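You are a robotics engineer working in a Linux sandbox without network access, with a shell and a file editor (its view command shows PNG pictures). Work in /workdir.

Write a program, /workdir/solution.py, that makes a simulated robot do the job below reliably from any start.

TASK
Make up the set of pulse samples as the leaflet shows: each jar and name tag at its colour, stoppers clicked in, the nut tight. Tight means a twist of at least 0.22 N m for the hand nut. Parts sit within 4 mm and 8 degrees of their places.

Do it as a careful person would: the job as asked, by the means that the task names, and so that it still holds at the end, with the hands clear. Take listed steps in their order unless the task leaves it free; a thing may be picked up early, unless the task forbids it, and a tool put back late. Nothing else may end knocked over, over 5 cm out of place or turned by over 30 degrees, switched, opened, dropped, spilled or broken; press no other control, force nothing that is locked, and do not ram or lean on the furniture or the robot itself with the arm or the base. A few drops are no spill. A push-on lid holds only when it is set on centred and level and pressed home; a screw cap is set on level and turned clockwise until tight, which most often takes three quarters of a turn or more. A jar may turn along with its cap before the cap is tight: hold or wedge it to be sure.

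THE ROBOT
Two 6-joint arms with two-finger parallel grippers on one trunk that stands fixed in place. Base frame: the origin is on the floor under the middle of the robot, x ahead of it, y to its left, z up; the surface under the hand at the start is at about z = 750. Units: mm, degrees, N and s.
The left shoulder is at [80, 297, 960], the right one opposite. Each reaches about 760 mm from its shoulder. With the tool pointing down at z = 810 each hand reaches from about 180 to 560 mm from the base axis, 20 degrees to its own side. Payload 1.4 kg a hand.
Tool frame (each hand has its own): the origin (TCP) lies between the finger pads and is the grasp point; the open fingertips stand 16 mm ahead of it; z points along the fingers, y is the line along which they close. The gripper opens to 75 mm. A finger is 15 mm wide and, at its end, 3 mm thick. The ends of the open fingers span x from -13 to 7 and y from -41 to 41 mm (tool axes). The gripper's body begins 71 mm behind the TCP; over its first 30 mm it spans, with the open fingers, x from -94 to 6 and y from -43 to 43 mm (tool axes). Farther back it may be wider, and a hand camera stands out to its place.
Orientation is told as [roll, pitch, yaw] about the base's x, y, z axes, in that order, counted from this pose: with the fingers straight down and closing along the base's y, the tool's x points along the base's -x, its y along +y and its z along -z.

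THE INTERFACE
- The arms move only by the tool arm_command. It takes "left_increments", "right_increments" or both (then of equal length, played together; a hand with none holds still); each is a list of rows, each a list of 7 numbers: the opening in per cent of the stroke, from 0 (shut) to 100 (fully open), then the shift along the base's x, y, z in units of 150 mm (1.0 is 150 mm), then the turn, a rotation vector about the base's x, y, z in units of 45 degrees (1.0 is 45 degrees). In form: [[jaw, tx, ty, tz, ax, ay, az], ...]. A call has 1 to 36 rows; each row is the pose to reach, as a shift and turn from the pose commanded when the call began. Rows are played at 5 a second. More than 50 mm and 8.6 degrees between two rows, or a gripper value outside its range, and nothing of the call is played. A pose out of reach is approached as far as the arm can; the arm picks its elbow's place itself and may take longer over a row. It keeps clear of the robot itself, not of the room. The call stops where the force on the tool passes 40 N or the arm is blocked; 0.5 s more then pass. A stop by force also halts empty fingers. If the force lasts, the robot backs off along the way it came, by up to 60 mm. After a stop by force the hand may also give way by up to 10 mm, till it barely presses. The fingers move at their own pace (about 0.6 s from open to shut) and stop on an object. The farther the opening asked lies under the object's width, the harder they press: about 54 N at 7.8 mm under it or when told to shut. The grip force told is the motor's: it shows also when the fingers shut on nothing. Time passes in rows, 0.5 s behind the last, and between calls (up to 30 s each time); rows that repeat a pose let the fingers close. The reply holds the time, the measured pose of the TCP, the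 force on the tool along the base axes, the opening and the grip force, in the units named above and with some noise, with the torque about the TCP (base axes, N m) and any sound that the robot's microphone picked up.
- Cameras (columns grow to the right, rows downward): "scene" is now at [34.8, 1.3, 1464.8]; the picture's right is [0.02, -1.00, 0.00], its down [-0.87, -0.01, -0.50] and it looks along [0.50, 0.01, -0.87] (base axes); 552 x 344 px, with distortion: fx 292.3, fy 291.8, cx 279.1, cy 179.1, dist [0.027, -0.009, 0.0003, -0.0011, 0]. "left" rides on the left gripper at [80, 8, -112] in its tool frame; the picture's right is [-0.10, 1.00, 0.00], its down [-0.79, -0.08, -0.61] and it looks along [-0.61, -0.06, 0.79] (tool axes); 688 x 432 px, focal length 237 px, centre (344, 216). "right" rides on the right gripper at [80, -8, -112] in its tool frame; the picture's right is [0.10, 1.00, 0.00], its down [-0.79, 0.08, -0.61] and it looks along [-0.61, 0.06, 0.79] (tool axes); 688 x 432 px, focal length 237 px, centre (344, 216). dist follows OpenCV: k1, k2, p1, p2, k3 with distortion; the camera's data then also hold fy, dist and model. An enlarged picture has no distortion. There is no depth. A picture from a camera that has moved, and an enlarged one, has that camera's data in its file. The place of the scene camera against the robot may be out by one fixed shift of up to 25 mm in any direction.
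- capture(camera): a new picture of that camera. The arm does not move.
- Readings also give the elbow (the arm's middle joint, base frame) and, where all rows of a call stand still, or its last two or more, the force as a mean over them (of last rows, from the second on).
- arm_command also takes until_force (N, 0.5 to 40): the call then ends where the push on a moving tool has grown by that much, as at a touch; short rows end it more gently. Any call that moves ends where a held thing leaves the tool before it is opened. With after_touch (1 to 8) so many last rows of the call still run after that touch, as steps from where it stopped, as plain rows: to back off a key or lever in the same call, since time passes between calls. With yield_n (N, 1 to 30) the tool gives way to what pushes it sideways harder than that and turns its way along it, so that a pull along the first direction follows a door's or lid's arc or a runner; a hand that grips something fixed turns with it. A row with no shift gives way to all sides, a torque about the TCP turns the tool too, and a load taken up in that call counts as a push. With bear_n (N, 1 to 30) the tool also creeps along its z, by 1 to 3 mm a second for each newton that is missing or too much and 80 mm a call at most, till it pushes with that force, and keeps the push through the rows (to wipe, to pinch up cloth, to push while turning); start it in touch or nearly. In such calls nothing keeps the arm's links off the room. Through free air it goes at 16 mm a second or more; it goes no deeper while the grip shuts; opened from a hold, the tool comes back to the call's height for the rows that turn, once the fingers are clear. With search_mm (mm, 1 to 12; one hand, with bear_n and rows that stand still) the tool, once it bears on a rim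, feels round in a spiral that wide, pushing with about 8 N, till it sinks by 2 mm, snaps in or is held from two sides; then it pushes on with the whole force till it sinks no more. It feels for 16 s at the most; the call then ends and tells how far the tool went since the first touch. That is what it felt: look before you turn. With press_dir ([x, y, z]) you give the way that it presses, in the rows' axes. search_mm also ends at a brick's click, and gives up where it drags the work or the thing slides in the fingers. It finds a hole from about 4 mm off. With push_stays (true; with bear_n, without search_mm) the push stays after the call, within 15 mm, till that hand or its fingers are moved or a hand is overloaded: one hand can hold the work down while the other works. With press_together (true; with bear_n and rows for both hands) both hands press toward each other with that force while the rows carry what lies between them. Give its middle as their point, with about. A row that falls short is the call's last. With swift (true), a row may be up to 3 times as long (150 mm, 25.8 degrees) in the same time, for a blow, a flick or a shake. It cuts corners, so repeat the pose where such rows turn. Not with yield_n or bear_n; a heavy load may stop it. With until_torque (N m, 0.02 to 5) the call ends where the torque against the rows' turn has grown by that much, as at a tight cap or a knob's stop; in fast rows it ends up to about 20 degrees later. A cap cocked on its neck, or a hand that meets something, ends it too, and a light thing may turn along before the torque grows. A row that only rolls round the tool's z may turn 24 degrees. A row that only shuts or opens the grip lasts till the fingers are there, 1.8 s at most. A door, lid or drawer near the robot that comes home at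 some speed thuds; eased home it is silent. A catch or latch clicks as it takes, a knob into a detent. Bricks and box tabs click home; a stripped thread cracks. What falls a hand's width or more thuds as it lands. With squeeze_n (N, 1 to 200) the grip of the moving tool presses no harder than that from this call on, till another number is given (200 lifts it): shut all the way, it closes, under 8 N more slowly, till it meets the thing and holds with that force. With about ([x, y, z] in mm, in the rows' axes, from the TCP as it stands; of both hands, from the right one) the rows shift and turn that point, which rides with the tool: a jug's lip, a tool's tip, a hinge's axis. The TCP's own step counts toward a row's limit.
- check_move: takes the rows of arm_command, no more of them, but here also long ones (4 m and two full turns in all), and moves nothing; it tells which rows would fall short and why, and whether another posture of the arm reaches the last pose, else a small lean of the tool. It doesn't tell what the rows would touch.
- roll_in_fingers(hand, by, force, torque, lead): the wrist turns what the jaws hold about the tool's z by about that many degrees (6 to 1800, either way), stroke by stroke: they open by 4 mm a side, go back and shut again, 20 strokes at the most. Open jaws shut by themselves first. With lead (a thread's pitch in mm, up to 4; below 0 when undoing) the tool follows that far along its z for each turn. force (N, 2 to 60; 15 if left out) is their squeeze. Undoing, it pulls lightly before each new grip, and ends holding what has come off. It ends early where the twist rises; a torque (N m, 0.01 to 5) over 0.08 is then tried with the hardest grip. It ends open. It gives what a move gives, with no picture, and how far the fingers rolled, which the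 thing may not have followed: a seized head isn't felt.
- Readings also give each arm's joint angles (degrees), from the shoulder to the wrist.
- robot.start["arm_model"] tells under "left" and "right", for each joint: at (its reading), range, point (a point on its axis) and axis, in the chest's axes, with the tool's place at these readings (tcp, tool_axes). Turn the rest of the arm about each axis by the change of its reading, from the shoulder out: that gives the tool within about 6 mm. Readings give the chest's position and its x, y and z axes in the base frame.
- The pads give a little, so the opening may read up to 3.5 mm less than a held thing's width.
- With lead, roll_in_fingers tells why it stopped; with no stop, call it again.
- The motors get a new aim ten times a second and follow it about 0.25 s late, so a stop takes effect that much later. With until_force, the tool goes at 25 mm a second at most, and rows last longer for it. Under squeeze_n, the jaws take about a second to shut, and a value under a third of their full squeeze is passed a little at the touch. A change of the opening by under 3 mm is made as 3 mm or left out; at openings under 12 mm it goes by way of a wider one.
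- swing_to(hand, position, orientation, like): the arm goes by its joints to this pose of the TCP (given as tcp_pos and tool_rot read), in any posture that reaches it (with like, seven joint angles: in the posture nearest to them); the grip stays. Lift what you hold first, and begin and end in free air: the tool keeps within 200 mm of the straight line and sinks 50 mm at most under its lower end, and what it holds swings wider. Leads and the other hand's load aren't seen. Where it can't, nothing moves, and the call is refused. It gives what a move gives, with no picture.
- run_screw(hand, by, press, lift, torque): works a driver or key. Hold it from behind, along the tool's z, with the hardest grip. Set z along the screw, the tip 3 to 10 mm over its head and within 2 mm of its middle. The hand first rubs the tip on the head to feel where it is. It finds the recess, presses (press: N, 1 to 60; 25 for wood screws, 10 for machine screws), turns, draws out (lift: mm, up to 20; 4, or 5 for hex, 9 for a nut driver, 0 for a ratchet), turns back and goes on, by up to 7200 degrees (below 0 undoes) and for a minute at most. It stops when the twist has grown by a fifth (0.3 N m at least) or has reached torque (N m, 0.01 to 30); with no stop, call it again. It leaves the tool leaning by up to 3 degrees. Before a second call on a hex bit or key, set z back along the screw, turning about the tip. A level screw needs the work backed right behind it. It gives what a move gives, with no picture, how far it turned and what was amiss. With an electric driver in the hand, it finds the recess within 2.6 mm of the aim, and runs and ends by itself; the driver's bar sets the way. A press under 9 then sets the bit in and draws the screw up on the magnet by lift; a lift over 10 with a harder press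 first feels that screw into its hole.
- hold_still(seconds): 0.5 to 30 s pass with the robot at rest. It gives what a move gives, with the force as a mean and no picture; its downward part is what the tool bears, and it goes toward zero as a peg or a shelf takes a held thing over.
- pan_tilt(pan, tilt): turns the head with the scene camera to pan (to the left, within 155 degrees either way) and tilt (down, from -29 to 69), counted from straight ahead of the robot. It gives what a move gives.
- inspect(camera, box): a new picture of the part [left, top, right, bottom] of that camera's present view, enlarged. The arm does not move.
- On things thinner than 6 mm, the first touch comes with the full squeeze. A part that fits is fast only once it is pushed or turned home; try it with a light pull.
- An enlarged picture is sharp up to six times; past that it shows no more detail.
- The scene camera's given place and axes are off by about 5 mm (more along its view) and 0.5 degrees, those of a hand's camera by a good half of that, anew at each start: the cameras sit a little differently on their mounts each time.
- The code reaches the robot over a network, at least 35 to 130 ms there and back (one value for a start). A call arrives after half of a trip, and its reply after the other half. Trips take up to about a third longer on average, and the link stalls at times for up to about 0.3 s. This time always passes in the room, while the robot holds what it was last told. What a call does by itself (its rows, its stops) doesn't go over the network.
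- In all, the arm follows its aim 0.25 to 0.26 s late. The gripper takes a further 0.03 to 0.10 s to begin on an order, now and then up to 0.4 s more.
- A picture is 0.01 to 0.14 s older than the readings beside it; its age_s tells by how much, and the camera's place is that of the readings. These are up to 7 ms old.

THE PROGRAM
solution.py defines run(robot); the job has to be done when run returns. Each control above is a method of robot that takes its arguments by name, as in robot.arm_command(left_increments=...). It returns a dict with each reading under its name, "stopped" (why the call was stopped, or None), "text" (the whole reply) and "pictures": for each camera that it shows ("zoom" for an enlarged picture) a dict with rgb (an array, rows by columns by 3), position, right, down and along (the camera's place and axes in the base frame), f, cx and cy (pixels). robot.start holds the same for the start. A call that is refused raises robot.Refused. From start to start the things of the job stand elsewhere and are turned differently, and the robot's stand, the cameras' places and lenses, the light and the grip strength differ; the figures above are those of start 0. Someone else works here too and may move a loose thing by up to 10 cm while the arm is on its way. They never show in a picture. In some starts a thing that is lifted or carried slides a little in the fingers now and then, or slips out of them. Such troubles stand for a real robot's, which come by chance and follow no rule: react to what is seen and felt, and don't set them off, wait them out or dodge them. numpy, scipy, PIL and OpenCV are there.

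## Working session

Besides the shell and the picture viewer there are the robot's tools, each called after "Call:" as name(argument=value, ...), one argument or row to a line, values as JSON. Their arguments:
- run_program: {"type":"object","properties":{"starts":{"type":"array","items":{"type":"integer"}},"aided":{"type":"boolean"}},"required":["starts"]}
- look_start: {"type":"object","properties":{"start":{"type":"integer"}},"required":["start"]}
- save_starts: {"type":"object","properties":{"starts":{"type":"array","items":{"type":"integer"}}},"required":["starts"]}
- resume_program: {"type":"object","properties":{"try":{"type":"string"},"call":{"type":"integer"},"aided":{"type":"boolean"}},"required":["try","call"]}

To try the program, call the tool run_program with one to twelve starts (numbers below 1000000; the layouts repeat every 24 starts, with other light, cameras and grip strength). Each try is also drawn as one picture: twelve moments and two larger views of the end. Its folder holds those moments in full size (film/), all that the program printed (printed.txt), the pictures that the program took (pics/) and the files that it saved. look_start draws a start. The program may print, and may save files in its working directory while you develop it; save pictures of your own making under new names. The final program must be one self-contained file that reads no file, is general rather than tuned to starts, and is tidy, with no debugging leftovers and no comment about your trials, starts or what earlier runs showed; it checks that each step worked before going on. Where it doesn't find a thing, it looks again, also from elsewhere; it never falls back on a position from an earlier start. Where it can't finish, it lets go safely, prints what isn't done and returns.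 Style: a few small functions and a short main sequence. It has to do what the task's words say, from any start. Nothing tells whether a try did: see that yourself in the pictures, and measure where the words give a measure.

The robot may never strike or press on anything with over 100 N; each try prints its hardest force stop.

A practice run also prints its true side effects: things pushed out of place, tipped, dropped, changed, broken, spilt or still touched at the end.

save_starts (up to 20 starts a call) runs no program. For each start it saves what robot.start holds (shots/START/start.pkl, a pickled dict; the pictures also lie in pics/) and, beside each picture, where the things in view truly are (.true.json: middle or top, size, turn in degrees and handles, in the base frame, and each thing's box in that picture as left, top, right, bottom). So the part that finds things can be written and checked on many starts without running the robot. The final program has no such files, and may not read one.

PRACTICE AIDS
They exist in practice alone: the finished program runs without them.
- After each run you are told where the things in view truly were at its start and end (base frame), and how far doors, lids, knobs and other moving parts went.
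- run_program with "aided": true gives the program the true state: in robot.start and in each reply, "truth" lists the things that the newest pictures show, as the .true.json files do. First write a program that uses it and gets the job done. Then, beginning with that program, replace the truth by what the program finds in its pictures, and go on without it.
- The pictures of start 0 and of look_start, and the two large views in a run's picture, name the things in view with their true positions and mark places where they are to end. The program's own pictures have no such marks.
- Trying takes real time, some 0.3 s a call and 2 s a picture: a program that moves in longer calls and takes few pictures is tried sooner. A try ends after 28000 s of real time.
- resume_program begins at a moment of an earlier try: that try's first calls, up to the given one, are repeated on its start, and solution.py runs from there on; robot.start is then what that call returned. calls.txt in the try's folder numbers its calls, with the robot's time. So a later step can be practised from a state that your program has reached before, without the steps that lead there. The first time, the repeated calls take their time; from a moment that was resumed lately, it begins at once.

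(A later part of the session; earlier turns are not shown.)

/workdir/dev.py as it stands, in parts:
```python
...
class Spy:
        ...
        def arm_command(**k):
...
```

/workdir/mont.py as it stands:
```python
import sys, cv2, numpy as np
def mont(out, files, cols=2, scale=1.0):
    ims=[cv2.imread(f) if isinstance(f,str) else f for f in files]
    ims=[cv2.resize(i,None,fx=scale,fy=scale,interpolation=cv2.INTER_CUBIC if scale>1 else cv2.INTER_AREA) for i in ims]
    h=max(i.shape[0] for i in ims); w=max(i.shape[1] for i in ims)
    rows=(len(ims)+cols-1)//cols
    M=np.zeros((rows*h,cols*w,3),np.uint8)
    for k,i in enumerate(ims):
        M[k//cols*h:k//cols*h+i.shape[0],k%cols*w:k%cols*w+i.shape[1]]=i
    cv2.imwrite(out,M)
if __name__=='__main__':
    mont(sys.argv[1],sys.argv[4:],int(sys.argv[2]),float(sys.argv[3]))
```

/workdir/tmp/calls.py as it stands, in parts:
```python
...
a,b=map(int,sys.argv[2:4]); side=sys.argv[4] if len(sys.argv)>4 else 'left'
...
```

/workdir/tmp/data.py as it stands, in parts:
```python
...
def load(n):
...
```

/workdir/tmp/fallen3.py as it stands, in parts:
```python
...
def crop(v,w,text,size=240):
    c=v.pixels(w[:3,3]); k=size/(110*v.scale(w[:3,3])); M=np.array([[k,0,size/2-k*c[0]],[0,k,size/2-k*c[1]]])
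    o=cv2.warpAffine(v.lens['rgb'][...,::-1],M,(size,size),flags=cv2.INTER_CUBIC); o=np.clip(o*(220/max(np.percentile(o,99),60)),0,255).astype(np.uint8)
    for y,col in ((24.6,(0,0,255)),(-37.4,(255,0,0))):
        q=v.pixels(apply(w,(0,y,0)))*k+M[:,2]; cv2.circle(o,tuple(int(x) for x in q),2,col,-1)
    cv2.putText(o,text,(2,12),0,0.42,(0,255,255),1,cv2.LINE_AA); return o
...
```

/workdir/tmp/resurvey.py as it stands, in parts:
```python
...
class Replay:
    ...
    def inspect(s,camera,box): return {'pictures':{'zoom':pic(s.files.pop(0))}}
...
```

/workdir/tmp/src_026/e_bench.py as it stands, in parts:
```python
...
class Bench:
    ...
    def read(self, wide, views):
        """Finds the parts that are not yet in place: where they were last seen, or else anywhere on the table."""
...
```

View /workdir/runs/060_start333/film.png

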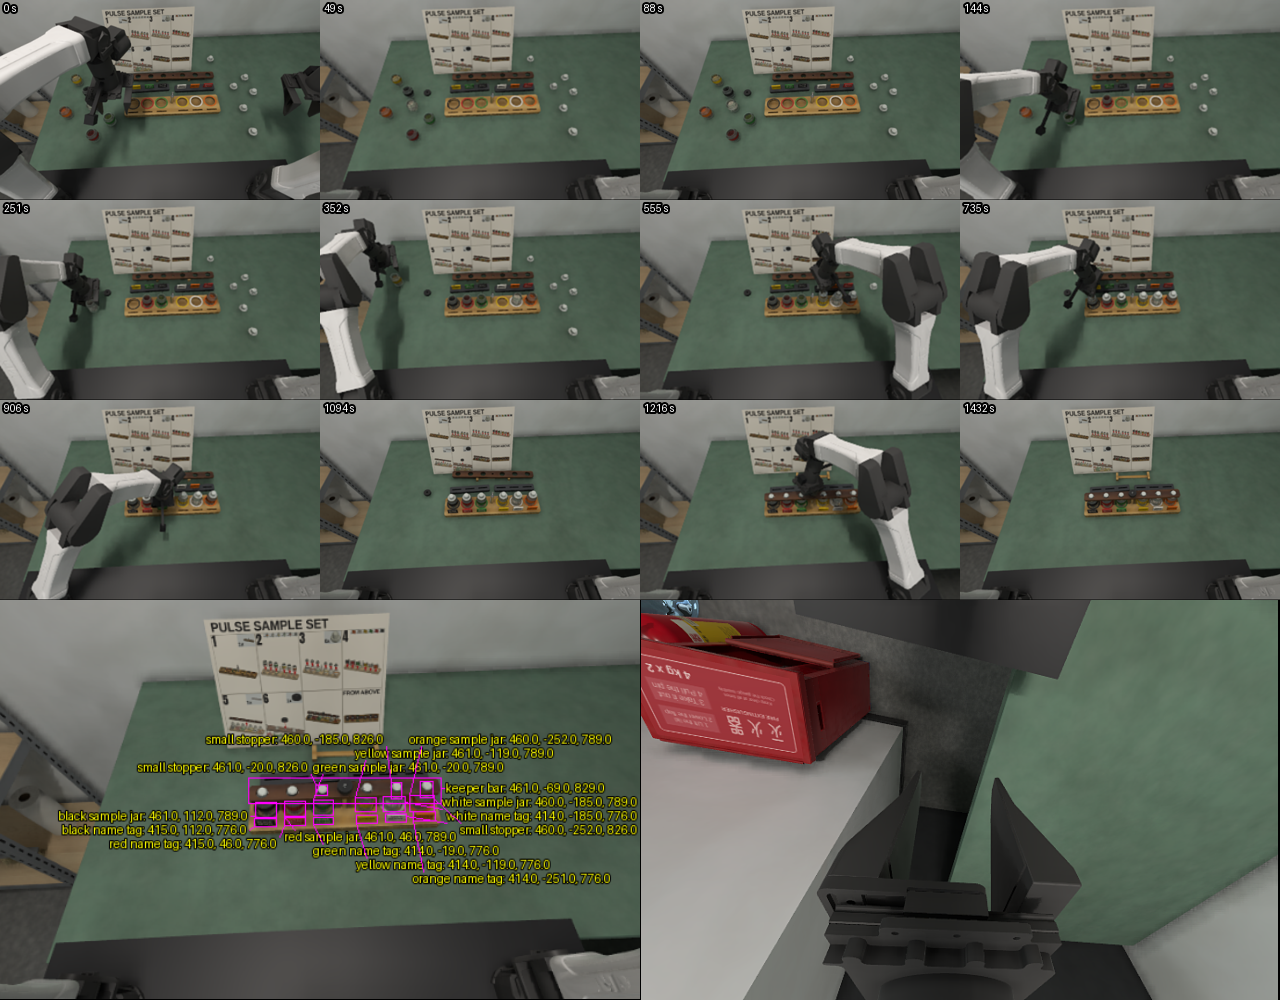

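View /workdir/runs/060_start336/film.png

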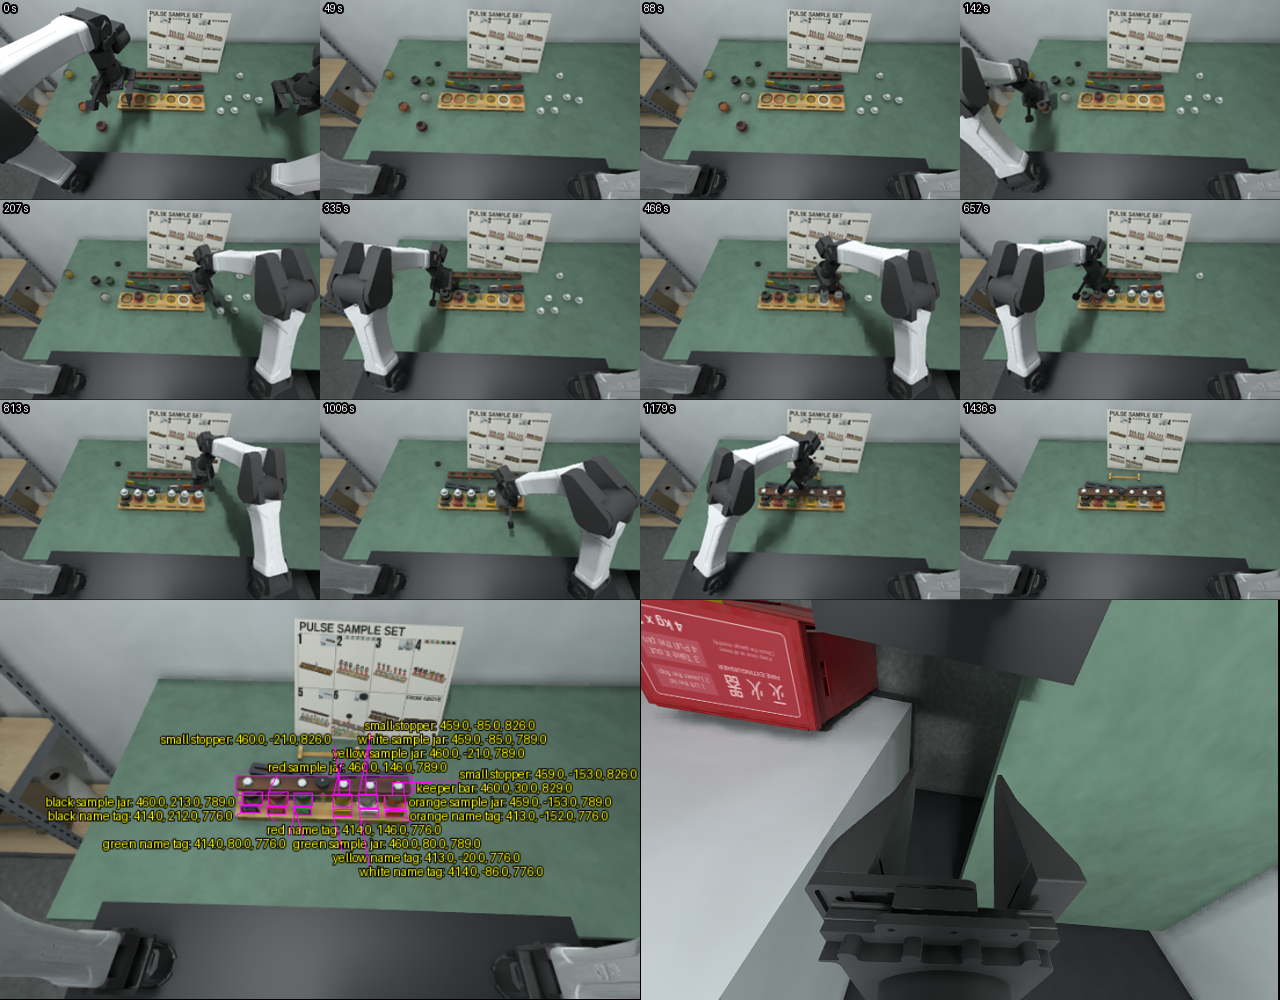

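```bash
cd /workdir; cat tmp/calls.py | head -30; python3 - <<'E'
from PIL import Image, ImageDraw
import glob
import numpy as np
tiles=[]
for s in range(328,340):
    f=sorted(glob.glob(f'runs/060_start{s}/film/11_*'))[0]
    im=Image.open(f).convert('RGB'); a=np.asarray(im).astype(int)
    H,W=a.shape[:2]
    wood=(a[...,0]-a[...,2]>55)&(a[...,0]>a[...,1])&(a[...,1]-a[...,2]>30)
    wood[:int(H*.42)]=0; wood[int(H*.66):]=0; wood[:,:int(W*.27)]=0
    ys,xs=np.nonzero(wood); cx=(np.percentile(xs,2)+np.percentile(xs,98))/2; cy=np.median(ys)
    w,h=W*.22,H*.15
    t=im.crop((int(cx-w),int(cy-h*1.25),int(cx+w),int(cy+h*.55))).resize((600,230),Image.LANCZOS)
    ImageDraw.Draw(t).text((4,4),str(s),fill=(255,255,0)); tiles.append(t)
print(im.size)
M=Image.new('RGB',(1800,920))
for k,t in enumerate(tiles): M.paste(t,(k%3*600,k//3*230))
M.save('tmp/ends_060.png')
E
for s in 329 330 333 336 337; do echo == $s; grep -n -B3 -A3 -i -E "stopped|left the" runs/060_start$s/calls.txt | head -20; ls runs/060_start$s/pics | wc -l; done
```

```text
import sys,pickle,numpy as np
np.set_printoptions(precision=1,suppress=True,linewidth=200)
LOG,F=pickle.load(open(f'/workdir/runs/{sys.argv[1]}/log.pkl','rb'))
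a,b=map(int,sys.argv[2:4]); side=sys.argv[4] if len(sys.argv)>4 else 'left'
for n,name,k,r in LOG:
    if a<=n<=b:
        rows=k.get(side+'_increments')
        print(n,name,len(rows) if rows else '', {x:y for x,y in k.items() if 'incr' not in x and x not in('like',)}, 't',r.get('time'),r.get(side+'_tcp_pos'),r.get(side+'_tool_rot'),'F',r.get(side+'_force'),'w',r.get(side+'_width'),'g',r.get(side+'_grasp_force'),r.get('heard') or '',(r.get('stopped') or '')[:60])
        if rows and r.get('stopped'): print(np.array(rows)[:10]*[1,150,150,150,45,45,45])
(640, 400)
== 329
308
== 330
300
== 333
318
== 336
316
== 337
344
```

View /workdir/tmp/ends_060.png

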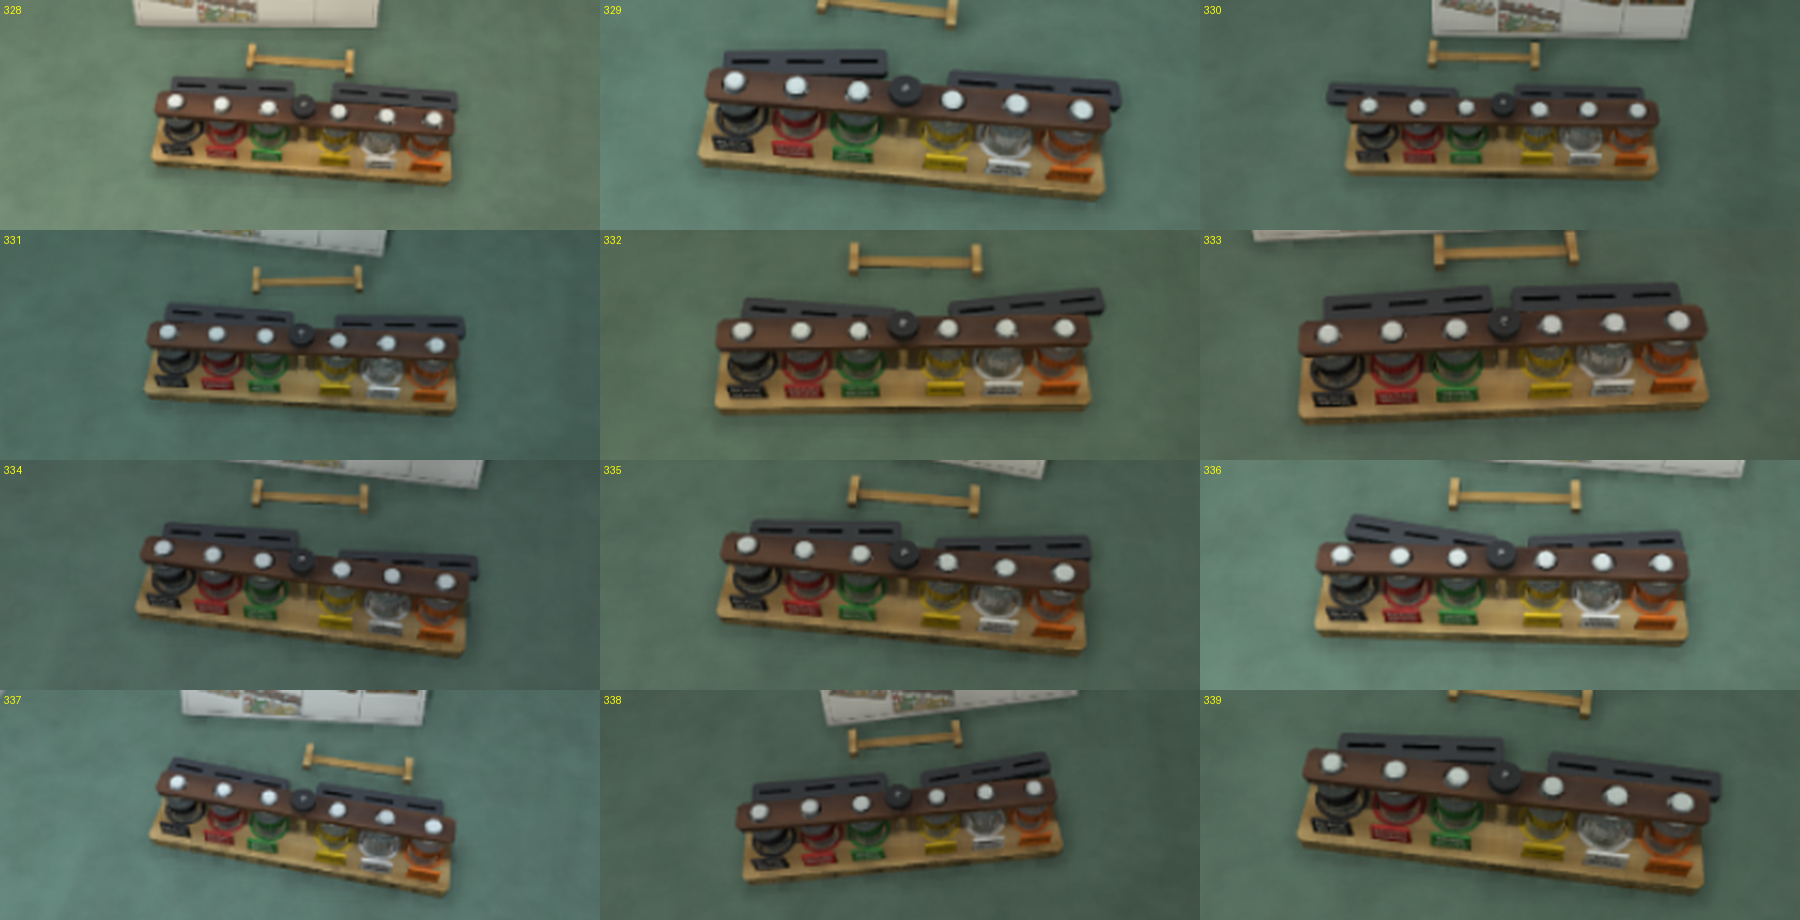

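```bash
cd /workdir; ls runs/060_start333/pics | head -20; python3 - <<'E'
import glob,re
for s in (329,330,333,336,337):
    calls=[l.split() for l in open(f'runs/060_start{s}/calls.txt')]
    names=[c[3] if len(c)>3 else '' for c in calls]
    # surveys: capture, inspect, capture, 6 x inspect
    idx=[i for i in range(len(names)-8) if names[i]=='capture' and names[i+1:i+7]==['inspect']*6]
    print(s,[(calls[i][0],calls[i][1]) for i in idx])
E
```

```text
000_left.json
000_left.png
000_right.json
000_right.png
000_scene.json
000_scene.png
003_scene.json
003_scene.png
004_zoom.json
004_zoom.png
005_scene.json
005_scene.png
006_zoom.json
006_zoom.png
007_zoom.json
007_zoom.png
008_zoom.json
008_zoom.png
009_zoom.json
009_zoom.png
329 [('5', '3.9'), ('56', '87.4'), ('486', '1156.3')]
330 [('5', '3.9'), ('56', '87.9'), ('87', '137.2')]
333 [('5', '4.2'), ('56', '88.5'), ('492', '1094.1')]
336 [('5', '4.2'), ('56', '88.0'), ('96', '161.7')]
337 [('5', '4.0'), ('54', '84.1'), ('488', '1139.0'), ('504', '1154.4')]
```

```bash
cd /workdir; python3 - <<'E'
import glob,re,os
from PIL import Image, ImageDraw
rows=[(329,486),(330,87),(333,492),(336,96),(337,488),(337,504)]
M=Image.new('RGB',(400*5,250*len(rows)))
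for r,(s,n) in enumerate(rows):
    fs=sorted(glob.glob(f'runs/060_start{s}/pics/*.png'),key=lambda f:int(os.path.basename(f).split('_')[0]))
    num=lambda f:int(os.path.basename(f).split('_')[0])
    before=[f for f in fs if num(f)<n-2][-3:]
    after=[f for f in fs if num(f) in (n-1,n)]
    for k,f in enumerate(before+after):
        t=Image.open(f).convert('RGB').resize((400,250)); ImageDraw.Draw(t).text((4,4),f'{s} {os.path.basename(f)}',fill=(255,255,0)); M.paste(t,(400*k,250*r))
M.save('tmp/setbacks_060.png')
E
```

```text
(no output)
```

View /workdir/tmp/setbacks_060.png

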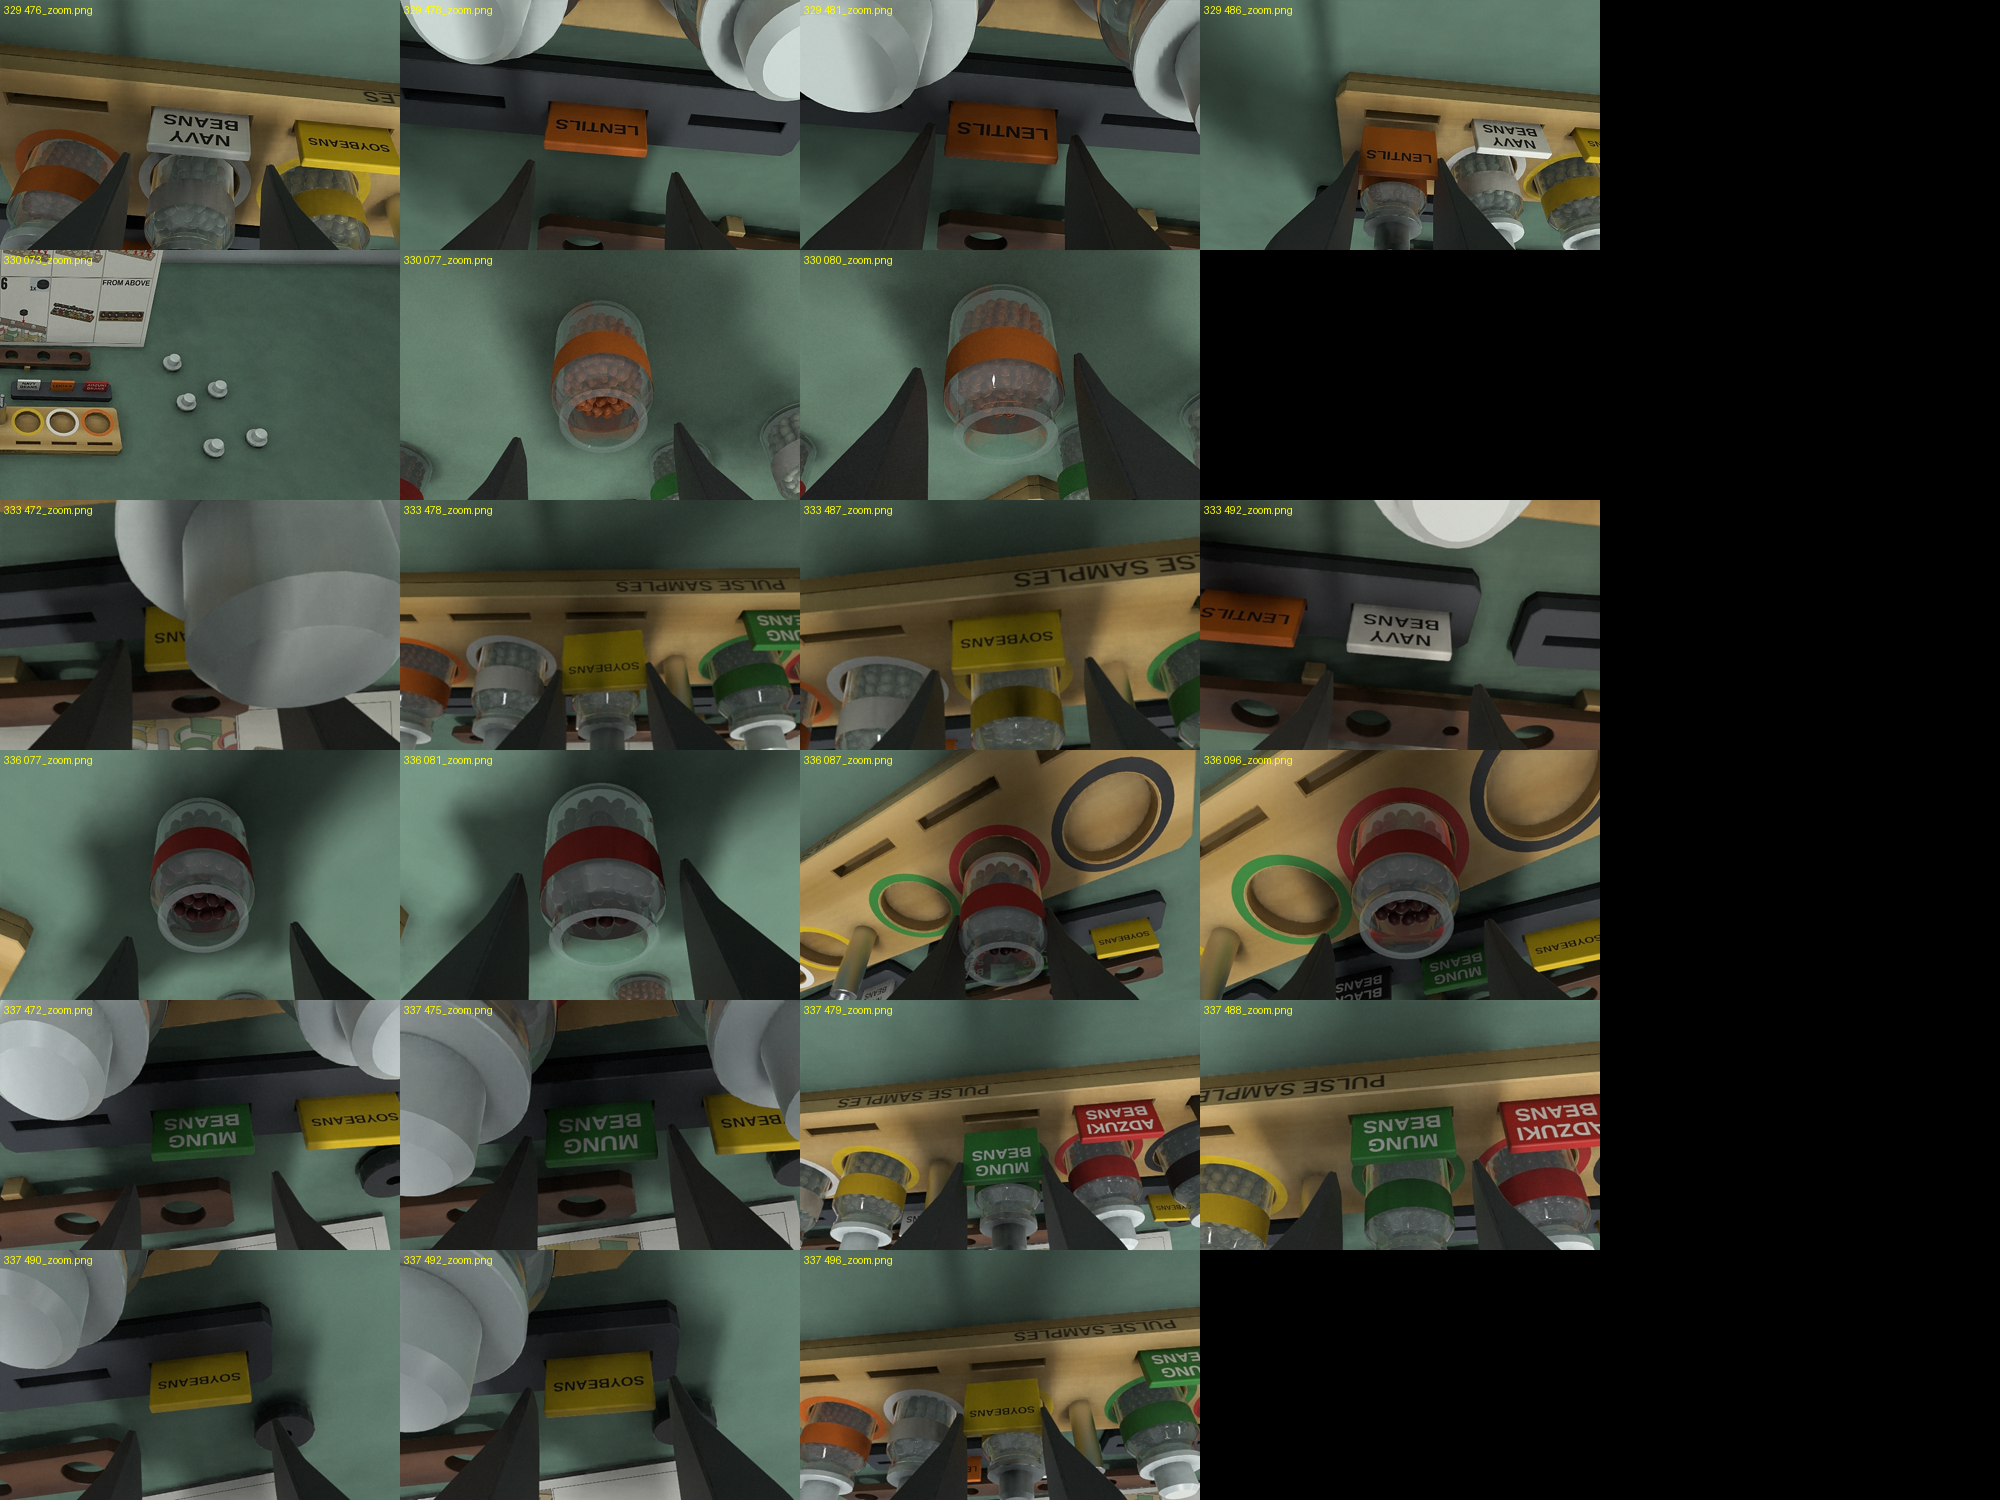

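```bash
cd /workdir; python3 - <<'E'
import glob,re,os
from PIL import Image, ImageDraw
num=lambda f:int(os.path.basename(f).split('_')[0])
rows=[]
for s in (329,330,333,336,337):
    fs=sorted(glob.glob(f'runs/060_start{s}/pics/*.png'),key=num)
    sc=[num(f) for f in fs if 'scene' in f]
    firsts=[n for n in sc if n>70 and n-2 not in sc]
    print(s,sc,firsts)
    rows+=[(s,n,fs) for n in firsts if n>75]
M=Image.new('RGB',(400*4,250*len(rows)))
for r,(s,n,fs) in enumerate(rows):
    before=[f for f in fs if num(f)<n][-2:]
    after=[f for f in fs if num(f) in (n,n+1)]
    for k,f in enumerate(before+after):
        t=Image.open(f).convert('RGB').resize((400,250)); ImageDraw.Draw(t).text((4,4),f'{s} {os.path.basename(f)}',fill=(255,255,0)); M.paste(t,(400*k,250*r))
M.save('tmp/setbacks_060b.png')
E
```

```text
329 [0, 3, 5, 65, 67, 537, 539] [537]
330 [0, 3, 5, 65, 67, 102, 104] [102]
333 [0, 3, 5, 65, 67, 542, 544] [542]
336 [0, 3, 5, 65, 67, 114, 116] [114]
337 [0, 3, 5, 63, 65, 540, 542, 556, 558] [540, 556]
```

View /workdir/tmp/setbacks_060b.png

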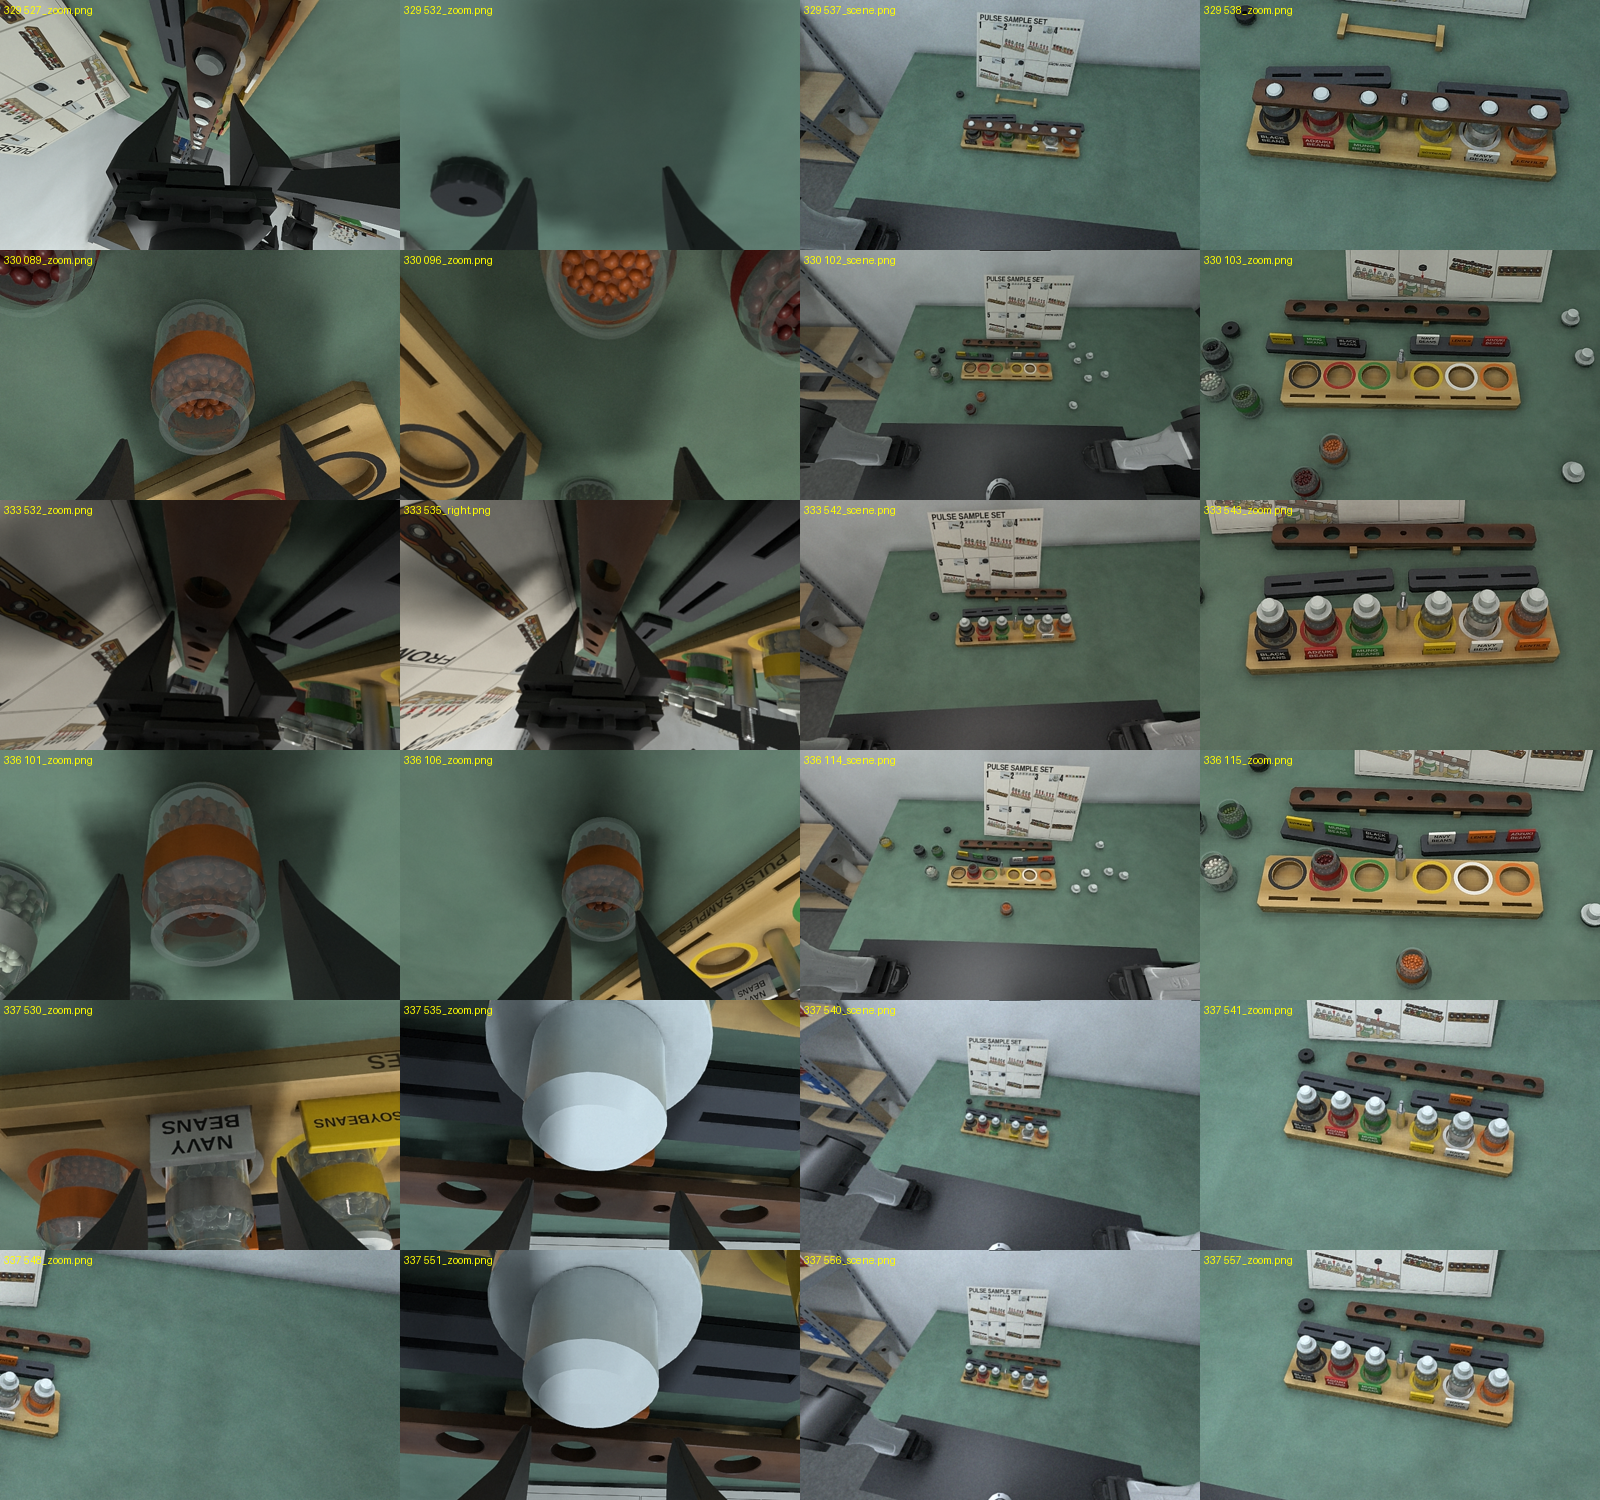

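```bash
cd /workdir; cat dev.py | head -120; cat tmp/sol_full.py; ls runs | sed 's/_start.*//' | uniq -c | tail -25; grep -l "left the tool" runs/*/printed.txt | tr '\n' ' '
```

```text
"""Dev harness: logs replies and draws every fit."""
import os,sys,pickle,time,cv2,numpy as np
import core
from core import *
from mont import mont
np.set_printoptions(precision=2,suppress=True,linewidth=200)
_f=[None]
def DEBUG(*a):
    if _f[0] is None: _f[0]=open('log.txt','w')
    print(*a,file=_f[0],flush=True)
core.DEBUG=DEBUG
LOG=[]; SHOTS=[]; FITS=[]; N=[0]
class Spy:
    def __init__(s,r): s.r=r; s.start=r.start; s.Refused=r.Refused; s.truth=None
    def __getattr__(s,n):
        f=getattr(s.r,n)
        def g(**k):
            N[0]+=1
            rep=f(**k)
            LOG.append((N[0],n,k,{a:b for a,b in rep.items() if a not in('pictures','truth')}))
            if rep.get('truth'): s.truth=rep['truth']
            t=rep.get('text','')
            snd=[l for l in t.splitlines() if 'sound' in l.lower() or 'heard' in l.lower()]
            if rep.get('stopped') or snd: DEBUG(f'   [{N[0]}] {n} stopped={rep.get("stopped")} {snd}')
            return rep
        return g
def overlay(v,p,w,held,text,size=300):
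    mm={'Jar':44,'Stopper':28,'Nut':28,'Tag':34,'Bar':110,'Post':22}.get(type(p).__name__,30)
    im=v.lens['rgb'][...,::-1]
    c=v.pixels(apply(w,(0,0,p.height/2))); s=v.scale(w[:3,3]); k=size/(2*mm*s)
    M=np.array([[k,0,size/2-k*c[0]],[0,k,size/2-k*c[1]]]); o=cv2.warpAffine(im,M,(size,size),flags=cv2.INTER_CUBIC)
    o=np.clip(o*(220/max(np.percentile(o,99),60)),0,255).astype(np.uint8)
    px,n,seen=drawn(v,p.outline(apply(inverse(w),v.eye),True,held),w)
    for q,ok in zip(px*k+M[:,2],seen):
        if ok and np.abs(q).max()<2000: cv2.circle(o,tuple(int(round(x*8)) for x in q),5,(255,0,255),-1,cv2.LINE_AA,3)
    cv2.putText(o,text,(2,12),0,0.42,(0,255,255),1,cv2.LINE_AA); return o
_locate=Part.locate
def locate(self,view,g,spread,poses,held=False):
    w,s=_locate(self,view,g,spread,poses,held)
    d=inverse(g)@w
    DEBUG(f'   [{N[0]}] {"held" if held else "see"} {self.name}: {s:.2f} d{d[:3,3]} r{rotvec(d)/DEG}')
    SHOTS.append(overlay(view,self,w,held,f'{N[0]} {s:.2f} {d[:3,3].round(1)}'))
    lens={a:b for a,b in view.lens.items() if a!='rgb'}
    FITS.append(dict(n=N[0],cls=type(self).__name__,colour=self.colour,lens=lens,png=cv2.imencode('.png',view.lens['rgb'])[1],camera=view.camera,tool=view.tool,opening=view.opening,
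                     balance=(view.image-log_colour(view.lens)).mean((0,1)),guess=g,where=w,held=held,score=s,spread=spread))
    return w,s
Part.locate=locate
def finish(bench=None):
    for i in range(0,len(SHOTS),24): mont(f'fits{i//24}.png',SHOTS[i:i+24],6,1)
    pickle.dump((LOG,FITS),open('log.pkl','wb'))
def guarded(job):
    def run(robot):
        robot=Spy(robot); t=time.time()
        try: job(robot)
        finally: finish(); print(f'real {time.time()-t:.0f}s calls {N[0]}')
    return run

def checkpoint(b, **extra):
    """Pickles the bench at the present call."""
    r=b.robot; holders=[b,b.head,*b.arms]
    for h in holders: h.robot=None
    start=dict(r.start); start.pop('truth',None)
    start['pictures']={k:{**v,'rgb':np.broadcast_to(np.uint8(0),v['rgb'].shape[:2])[...,None][:,:,:0]} for k,v in start['pictures'].items()}
    os.makedirs('ck',exist_ok=True); pickle.dump((b,start,extra),open(f'ck/{N[0]}.pkl','wb'))
    for h in holders: h.robot=r
def restore(robot, path):
    b,start,extra=pickle.load(open(path,'rb'))
    N[0]=int(os.path.basename(path).split('.')[0]); robot.start=start
    for h in [b,b.head,*b.arms]: h.robot=robot
    return b,extra

_persist=core.persist
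def persist(bench,step,*a):
    r=_persist(bench,step,*a); checkpoint(bench); DEBUG(f'CHECKPOINT {N[0]} t={LOG[-1][3].get("time")}'); return r
core.persist=persist
def last_look(robot,bench=None):
    robot.inspect(camera='scene',box=[170,110,382,242])
@guarded
def full(robot):
    core.run(robot); last_look(robot)
def resumed(path):
    @guarded
    def run(robot):
        b,_=restore(robot,path)
        try: core.assemble(b)
        except Trouble as e: print('gave up',e)
        for a in b.arms: a.park()
        last_look(robot)
    return run

def topple(b,part,turn=55,yaw=0,height=22):
    """Practice: drops a part tilted, so that it ends on its side."""
    arm,grip,start,_=plan(b,part)
    pick(b,arm,part,grip,start)
    t=arm.tool(); spot=free_spot(b,min(start[0,3],470),start[1,3])
    if distances(b.solids(part),start[None,:3,3]*[1,1,0]).min()>60: spot=start
    h=arm.heading(spot[:3,3])+yaw*DEG
    tilt=np.arccos(-t[2,2])
    up=pointing(spot[:3,3]+(0,0,part.waist+height),h,tilt)
    travel(b,arm,up)
    arm.move(pointing(spot[:3,3]+(0,0,part.waist+height),h,tilt+turn*DEG*(1 if tilt<18*DEG else -1)),pace=15)
    arm.part,arm.held=None,np.eye(4); arm.open_to(75); arm.move(raised(arm.tool(),90),pace=15); arm.jaw=0
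    part.pose=None
def lay(names,upto=1):
    @guarded
    def run(robot):
        b=Bench(robot); core.persist(b,prepare)
        for k,n in enumerate(names):
            p=[p for p in b.parts if p.name.startswith(n)][0]
            try: topple(b,p,yaw=(0,30,-30)[k%3])
            except Trouble as e: DEBUG('topple',e)
            b.survey()
        checkpoint(b); DEBUG('LAID',N[0])
        try:
            for parts in (b.jars,b.stoppers,b.tags)[:upto]:
                todo=[p for p in parts if any(p.name.startswith(n) for n in names)] if upto==1 else parts
                while not all(p.done for p in todo): core.persist(b,fit_next,todo)
        except Trouble as e: print('gave up',e)
        for a in b.arms: a.park()
        last_look(robot)
import sys; sys.path.insert(0,'/workdir')
from dev import full as run
      1 036
      1 037
      1 038
      1 039
      1 040
      1 041
      1 042
      1 043
      1 044
      1 045
      1 046
      1 047
      1 048
      4 049
      6 050
      1 051
     12 052
      1 053
      1 054
      1 055
     12 056
     12 057
     12 058
     12 059
     12 060
runs/028_start123/printed.txt runs/030_start108/printed.txt runs/031_start27/printed.txt runs/034_start179/printed.txt runs/050_start243/printed.txt runs/051_start243/printed.txt runs/052_start266/printed.txt runs/052_start270/printed.txt runs/052_start279/printed.txt runs/056_start285/printed.txt runs/056_start286/printed.txt runs/056_start289/printed.txt runs/058_start304/printed.txt runs/058_start305/printed.txt runs/058_start306/printed.txt runs/058_start307/printed.txt runs/058_start308/printed.txt runs/058_start309/printed.txt runs/058_start310/printed.txt runs/058_start311/printed.txt runs/058_start312/printed.txt runs/058_start313/printed.txt runs/058_start314/printed.txt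 runs/058_start315/printed.txt runs/059_start321/printed.txt runs/059_start322/printed.txt runs/059_start327/printed.txt runs/060_start333/printed.txt runs/060_start336/printed.txt 
```

```bash
cd /workdir; python3 - <<'E'
import glob,os,json
import numpy as np
num=lambda f:int(os.path.basename(f).split('_')[0])
np.set_printoptions(precision=2,suppress=True)
for d in sorted(glob.glob('runs/05[69]_*')+glob.glob('runs/060_*')):
    fs=sorted([f for f in glob.glob(d+'/pics/*.json') if ('left' in f or 'right' in f) and num(f)>300],key=num)
    out=[]
    for f in fs[:3]:
        j=json.load(open(f)); side='left' if 'left' in f else 'right'; s=1 if side=='left' else -1
        R=np.array([j['right'],j['down'],j['along']]).T
        m=np.array([[-0.10*s,1,0],[-0.79,-0.08*s,-0.61],[-0.61,-0.06*s,0.79]]).T
        T=R@np.linalg.inv(m); p=np.array(j['position'])-T@np.array([80,8*s,-112])
        lean=np.degrees(np.arcsin(T[2,1])); tilt=np.degrees(np.arcsin(T[2,0]))
        out.append(f"{num(f)} {side} tcp {p.round()} lean {lean:.0f} tilt {tilt:.0f}")
    print(d[5:],out, 'LEFT' if 'left the tool' in open(d+'/printed.txt').read() else '')
E
```

```text
056_start280 ['540 left tcp [614. 195. 787.] lean 11 tilt -20'] 
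056_start281 ['523 right tcp [ 637. -148.  785.] lean -15 tilt -27'] 
056_start282 ['511 left tcp [623. 144. 790.] lean 14 tilt -20'] 
056_start283 ['548 left tcp [624. 162. 799.] lean 14 tilt -18'] 
056_start284 ['501 right tcp [ 627. -186.  795.] lean -15 tilt -10'] 
056_start285 ['579 right tcp [622. -83. 798.] lean -18 tilt -27'] LEFT
056_start286 ['578 left tcp [638. 240. 799.] lean 16 tilt -8'] LEFT
056_start287 ['543 left tcp [621.  22. 804.] lean 21 tilt -26'] 
056_start288 ['537 left tcp [620.  35. 803.] lean 18 tilt -28'] 
056_start289 [] LEFT
056_start290 ['535 left tcp [626. 171. 792.] lean 14 tilt -20'] 
056_start291 ['526 right tcp [ 650. -128.  803.] lean -18 tilt -31'] 
059_start316 ['541 left tcp [622. 154. 788.] lean 13 tilt -29'] 
059_start317 ['543 left tcp [618. 113. 786.] lean 12 tilt -29'] 
059_start318 ['546 right tcp [ 632. -148.  799.] lean -13 tilt -33'] 
059_start319 ['550 left tcp [610.  14. 807.] lean 17 tilt -31'] 
059_start320 ['543 right tcp [ 621. -177.  792.] lean -13 tilt -19'] 
059_start321 ['603 right tcp [634. -79. 808.] lean -18 tilt -30'] LEFT
059_start322 ['604 left tcp [629.  73. 802.] lean 18 tilt -30'] LEFT
059_start323 ['532 left tcp [641. 215. 787.] lean 16 tilt -19'] 
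059_start324 ['525 right tcp [621. -69. 796.] lean -16 tilt -29'] 
059_start325 ['541 right tcp [ 611. -183.  793.] lean -14 tilt -8'] 
059_start326 ['608 right tcp [ 622. -121.  805.] lean -16 tilt -19'] 
059_start327 ['574 left tcp [620. 131. 804.] lean 14 tilt -22', '645 left tcp [337. 493. 977.] lean -0 tilt 3', '647 left tcp [450. 301. 976.] lean -0 tilt -3'] LEFT
060_start328 ['535 left tcp [616. 197. 788.] lean 12 tilt -19'] 
060_start329 ['517 right tcp [ 639. -145.  788.] lean -15 tilt -27'] 
060_start330 ['525 left tcp [619. 145. 793.] lean 14 tilt -19'] 
060_start331 ['549 left tcp [616. 178. 793.] lean 16 tilt -8'] 
060_start332 ['505 right tcp [ 627. -194.  796.] lean -15 tilt -18'] 
060_start333 ['535 right tcp [626. -81. 801.] lean -18 tilt -28', '564 right tcp [ 640. -107.  796.] lean -18 tilt -27'] LEFT
060_start334 ['537 left tcp [633. 244. 798.] lean 16 tilt -7'] 
060_start335 ['537 left tcp [626.  16. 814.] lean 22 tilt -27'] 
060_start336 ['546 left tcp [620. 164. 800.] lean 18 tilt -7'] LEFT
060_start337 ['595 left tcp [605. 171. 790.] lean 11 tilt -10'] 
060_start338 ['551 left tcp [630. 170. 791.] lean 15 tilt -21'] 
060_start339 ['530 right tcp [ 643. -129.  796.] lean -17 tilt -31'] 
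```

```bash
cd /workdir; sed -n 476,492p runs/060_start333/calls.txt; ls runs/060_start333/pics | grep png | awk -F_ '$1>=526 && $1<=545'; echo; grep -n -E "capture" runs/059_start327/calls.txt | tail -32 | head -12; cat runs/059_start327/printed.txt
```

```text
476 1074.9 s arm_command
477 1076.9 s arm_command
478 1079.3 s arm_command
479 1081.7 s arm_command
480 1081.8 s inspect
481 1083.3 s arm_command
482 1084.7 s arm_command
483 1084.8 s capture
484 1086.3 s arm_command
485 1087.0 s swing_to
486 1088.5 s arm_command
487 1090.0 s arm_command
488 1091.7 s arm_command
489 1093.7 s swing_to
490 1093.8 s capture
491 1093.9 s inspect
492 1094.1 s capture
527_zoom.png
532_zoom.png
535_right.png
542_scene.png
543_zoom.png
544_scene.png
545_zoom.png

605:605 1272.3 s capture
607:607 1273.9 s capture
609:609 1276.4 s capture
611:611 1276.7 s capture
619:619 1279.1 s capture
621:621 1280.3 s capture
623:623 1281.6 s capture
625:625 1283.2 s capture
628:628 1287.2 s capture
630:630 1288.5 s capture
632:632 1289.8 s capture
634:634 1291.4 s capture
Setback: the red jar is not where it was
Setback: a move of the left arm fell short: stopped in row 5 (left hand): the held thing left the tool; the commanded pose is now the measured one
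Setback: the keeper bar is not where it was
Setback: the keeper bar is not where it was
Setback: the fingers have not got the keeper bar (opening 9.9 mm)
Setback: not found or not in reach: keeper bar
Setback: not found or not in reach: keeper bar
Setback: not found or not in reach: keeper bar
Setback: not found or not in reach: keeper bar
Not done: keeper bar, hand nut, tightening the nut
```

View /workdir/runs/060_start333/pics/535_right.png

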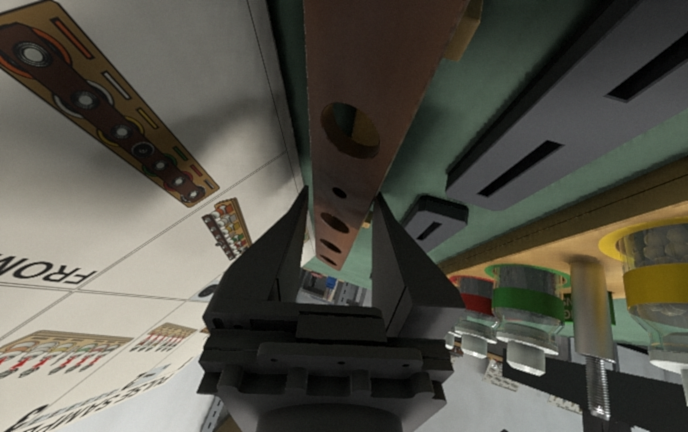

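```bash
cd /workdir; cat > tmp/probe_bar.py <<'E'
def show(tag, r):
    print(tag, r.get('time'), r.get('right_tcp_pos'), r.get('right_tool_rot'), 'F', r.get('right_force'), 'T', r.get('right_wrist_torque'),
          'w', r.get('right_width'), 'g', r.get('right_grasp_force'), r.get('heard') or '', (r.get('stopped') or '')[:70])
    for t in r.get('truth') or []:
        if 'bar' in str(t.get('name')): print('    ', {k: v for k, v in t.items() if k != 'box'})
def run(robot):
    show('start', robot.start)
    show('look', robot.inspect(camera='right', box=[258, 140, 430, 248]))
    for k in range(10):
        r = robot.arm_command(right_increments=[[0, 0, 0, 5 / 150, 0, 0, 0]])
        show('up', r)
        if k % 3 == 0 or r['stopped']:
            show('look', robot.inspect(camera='right', box=[258, 140, 430, 248]))
        if r['stopped']: break
E
cp tmp/probe_bar.py solution.py
```

```text
(no output)
```

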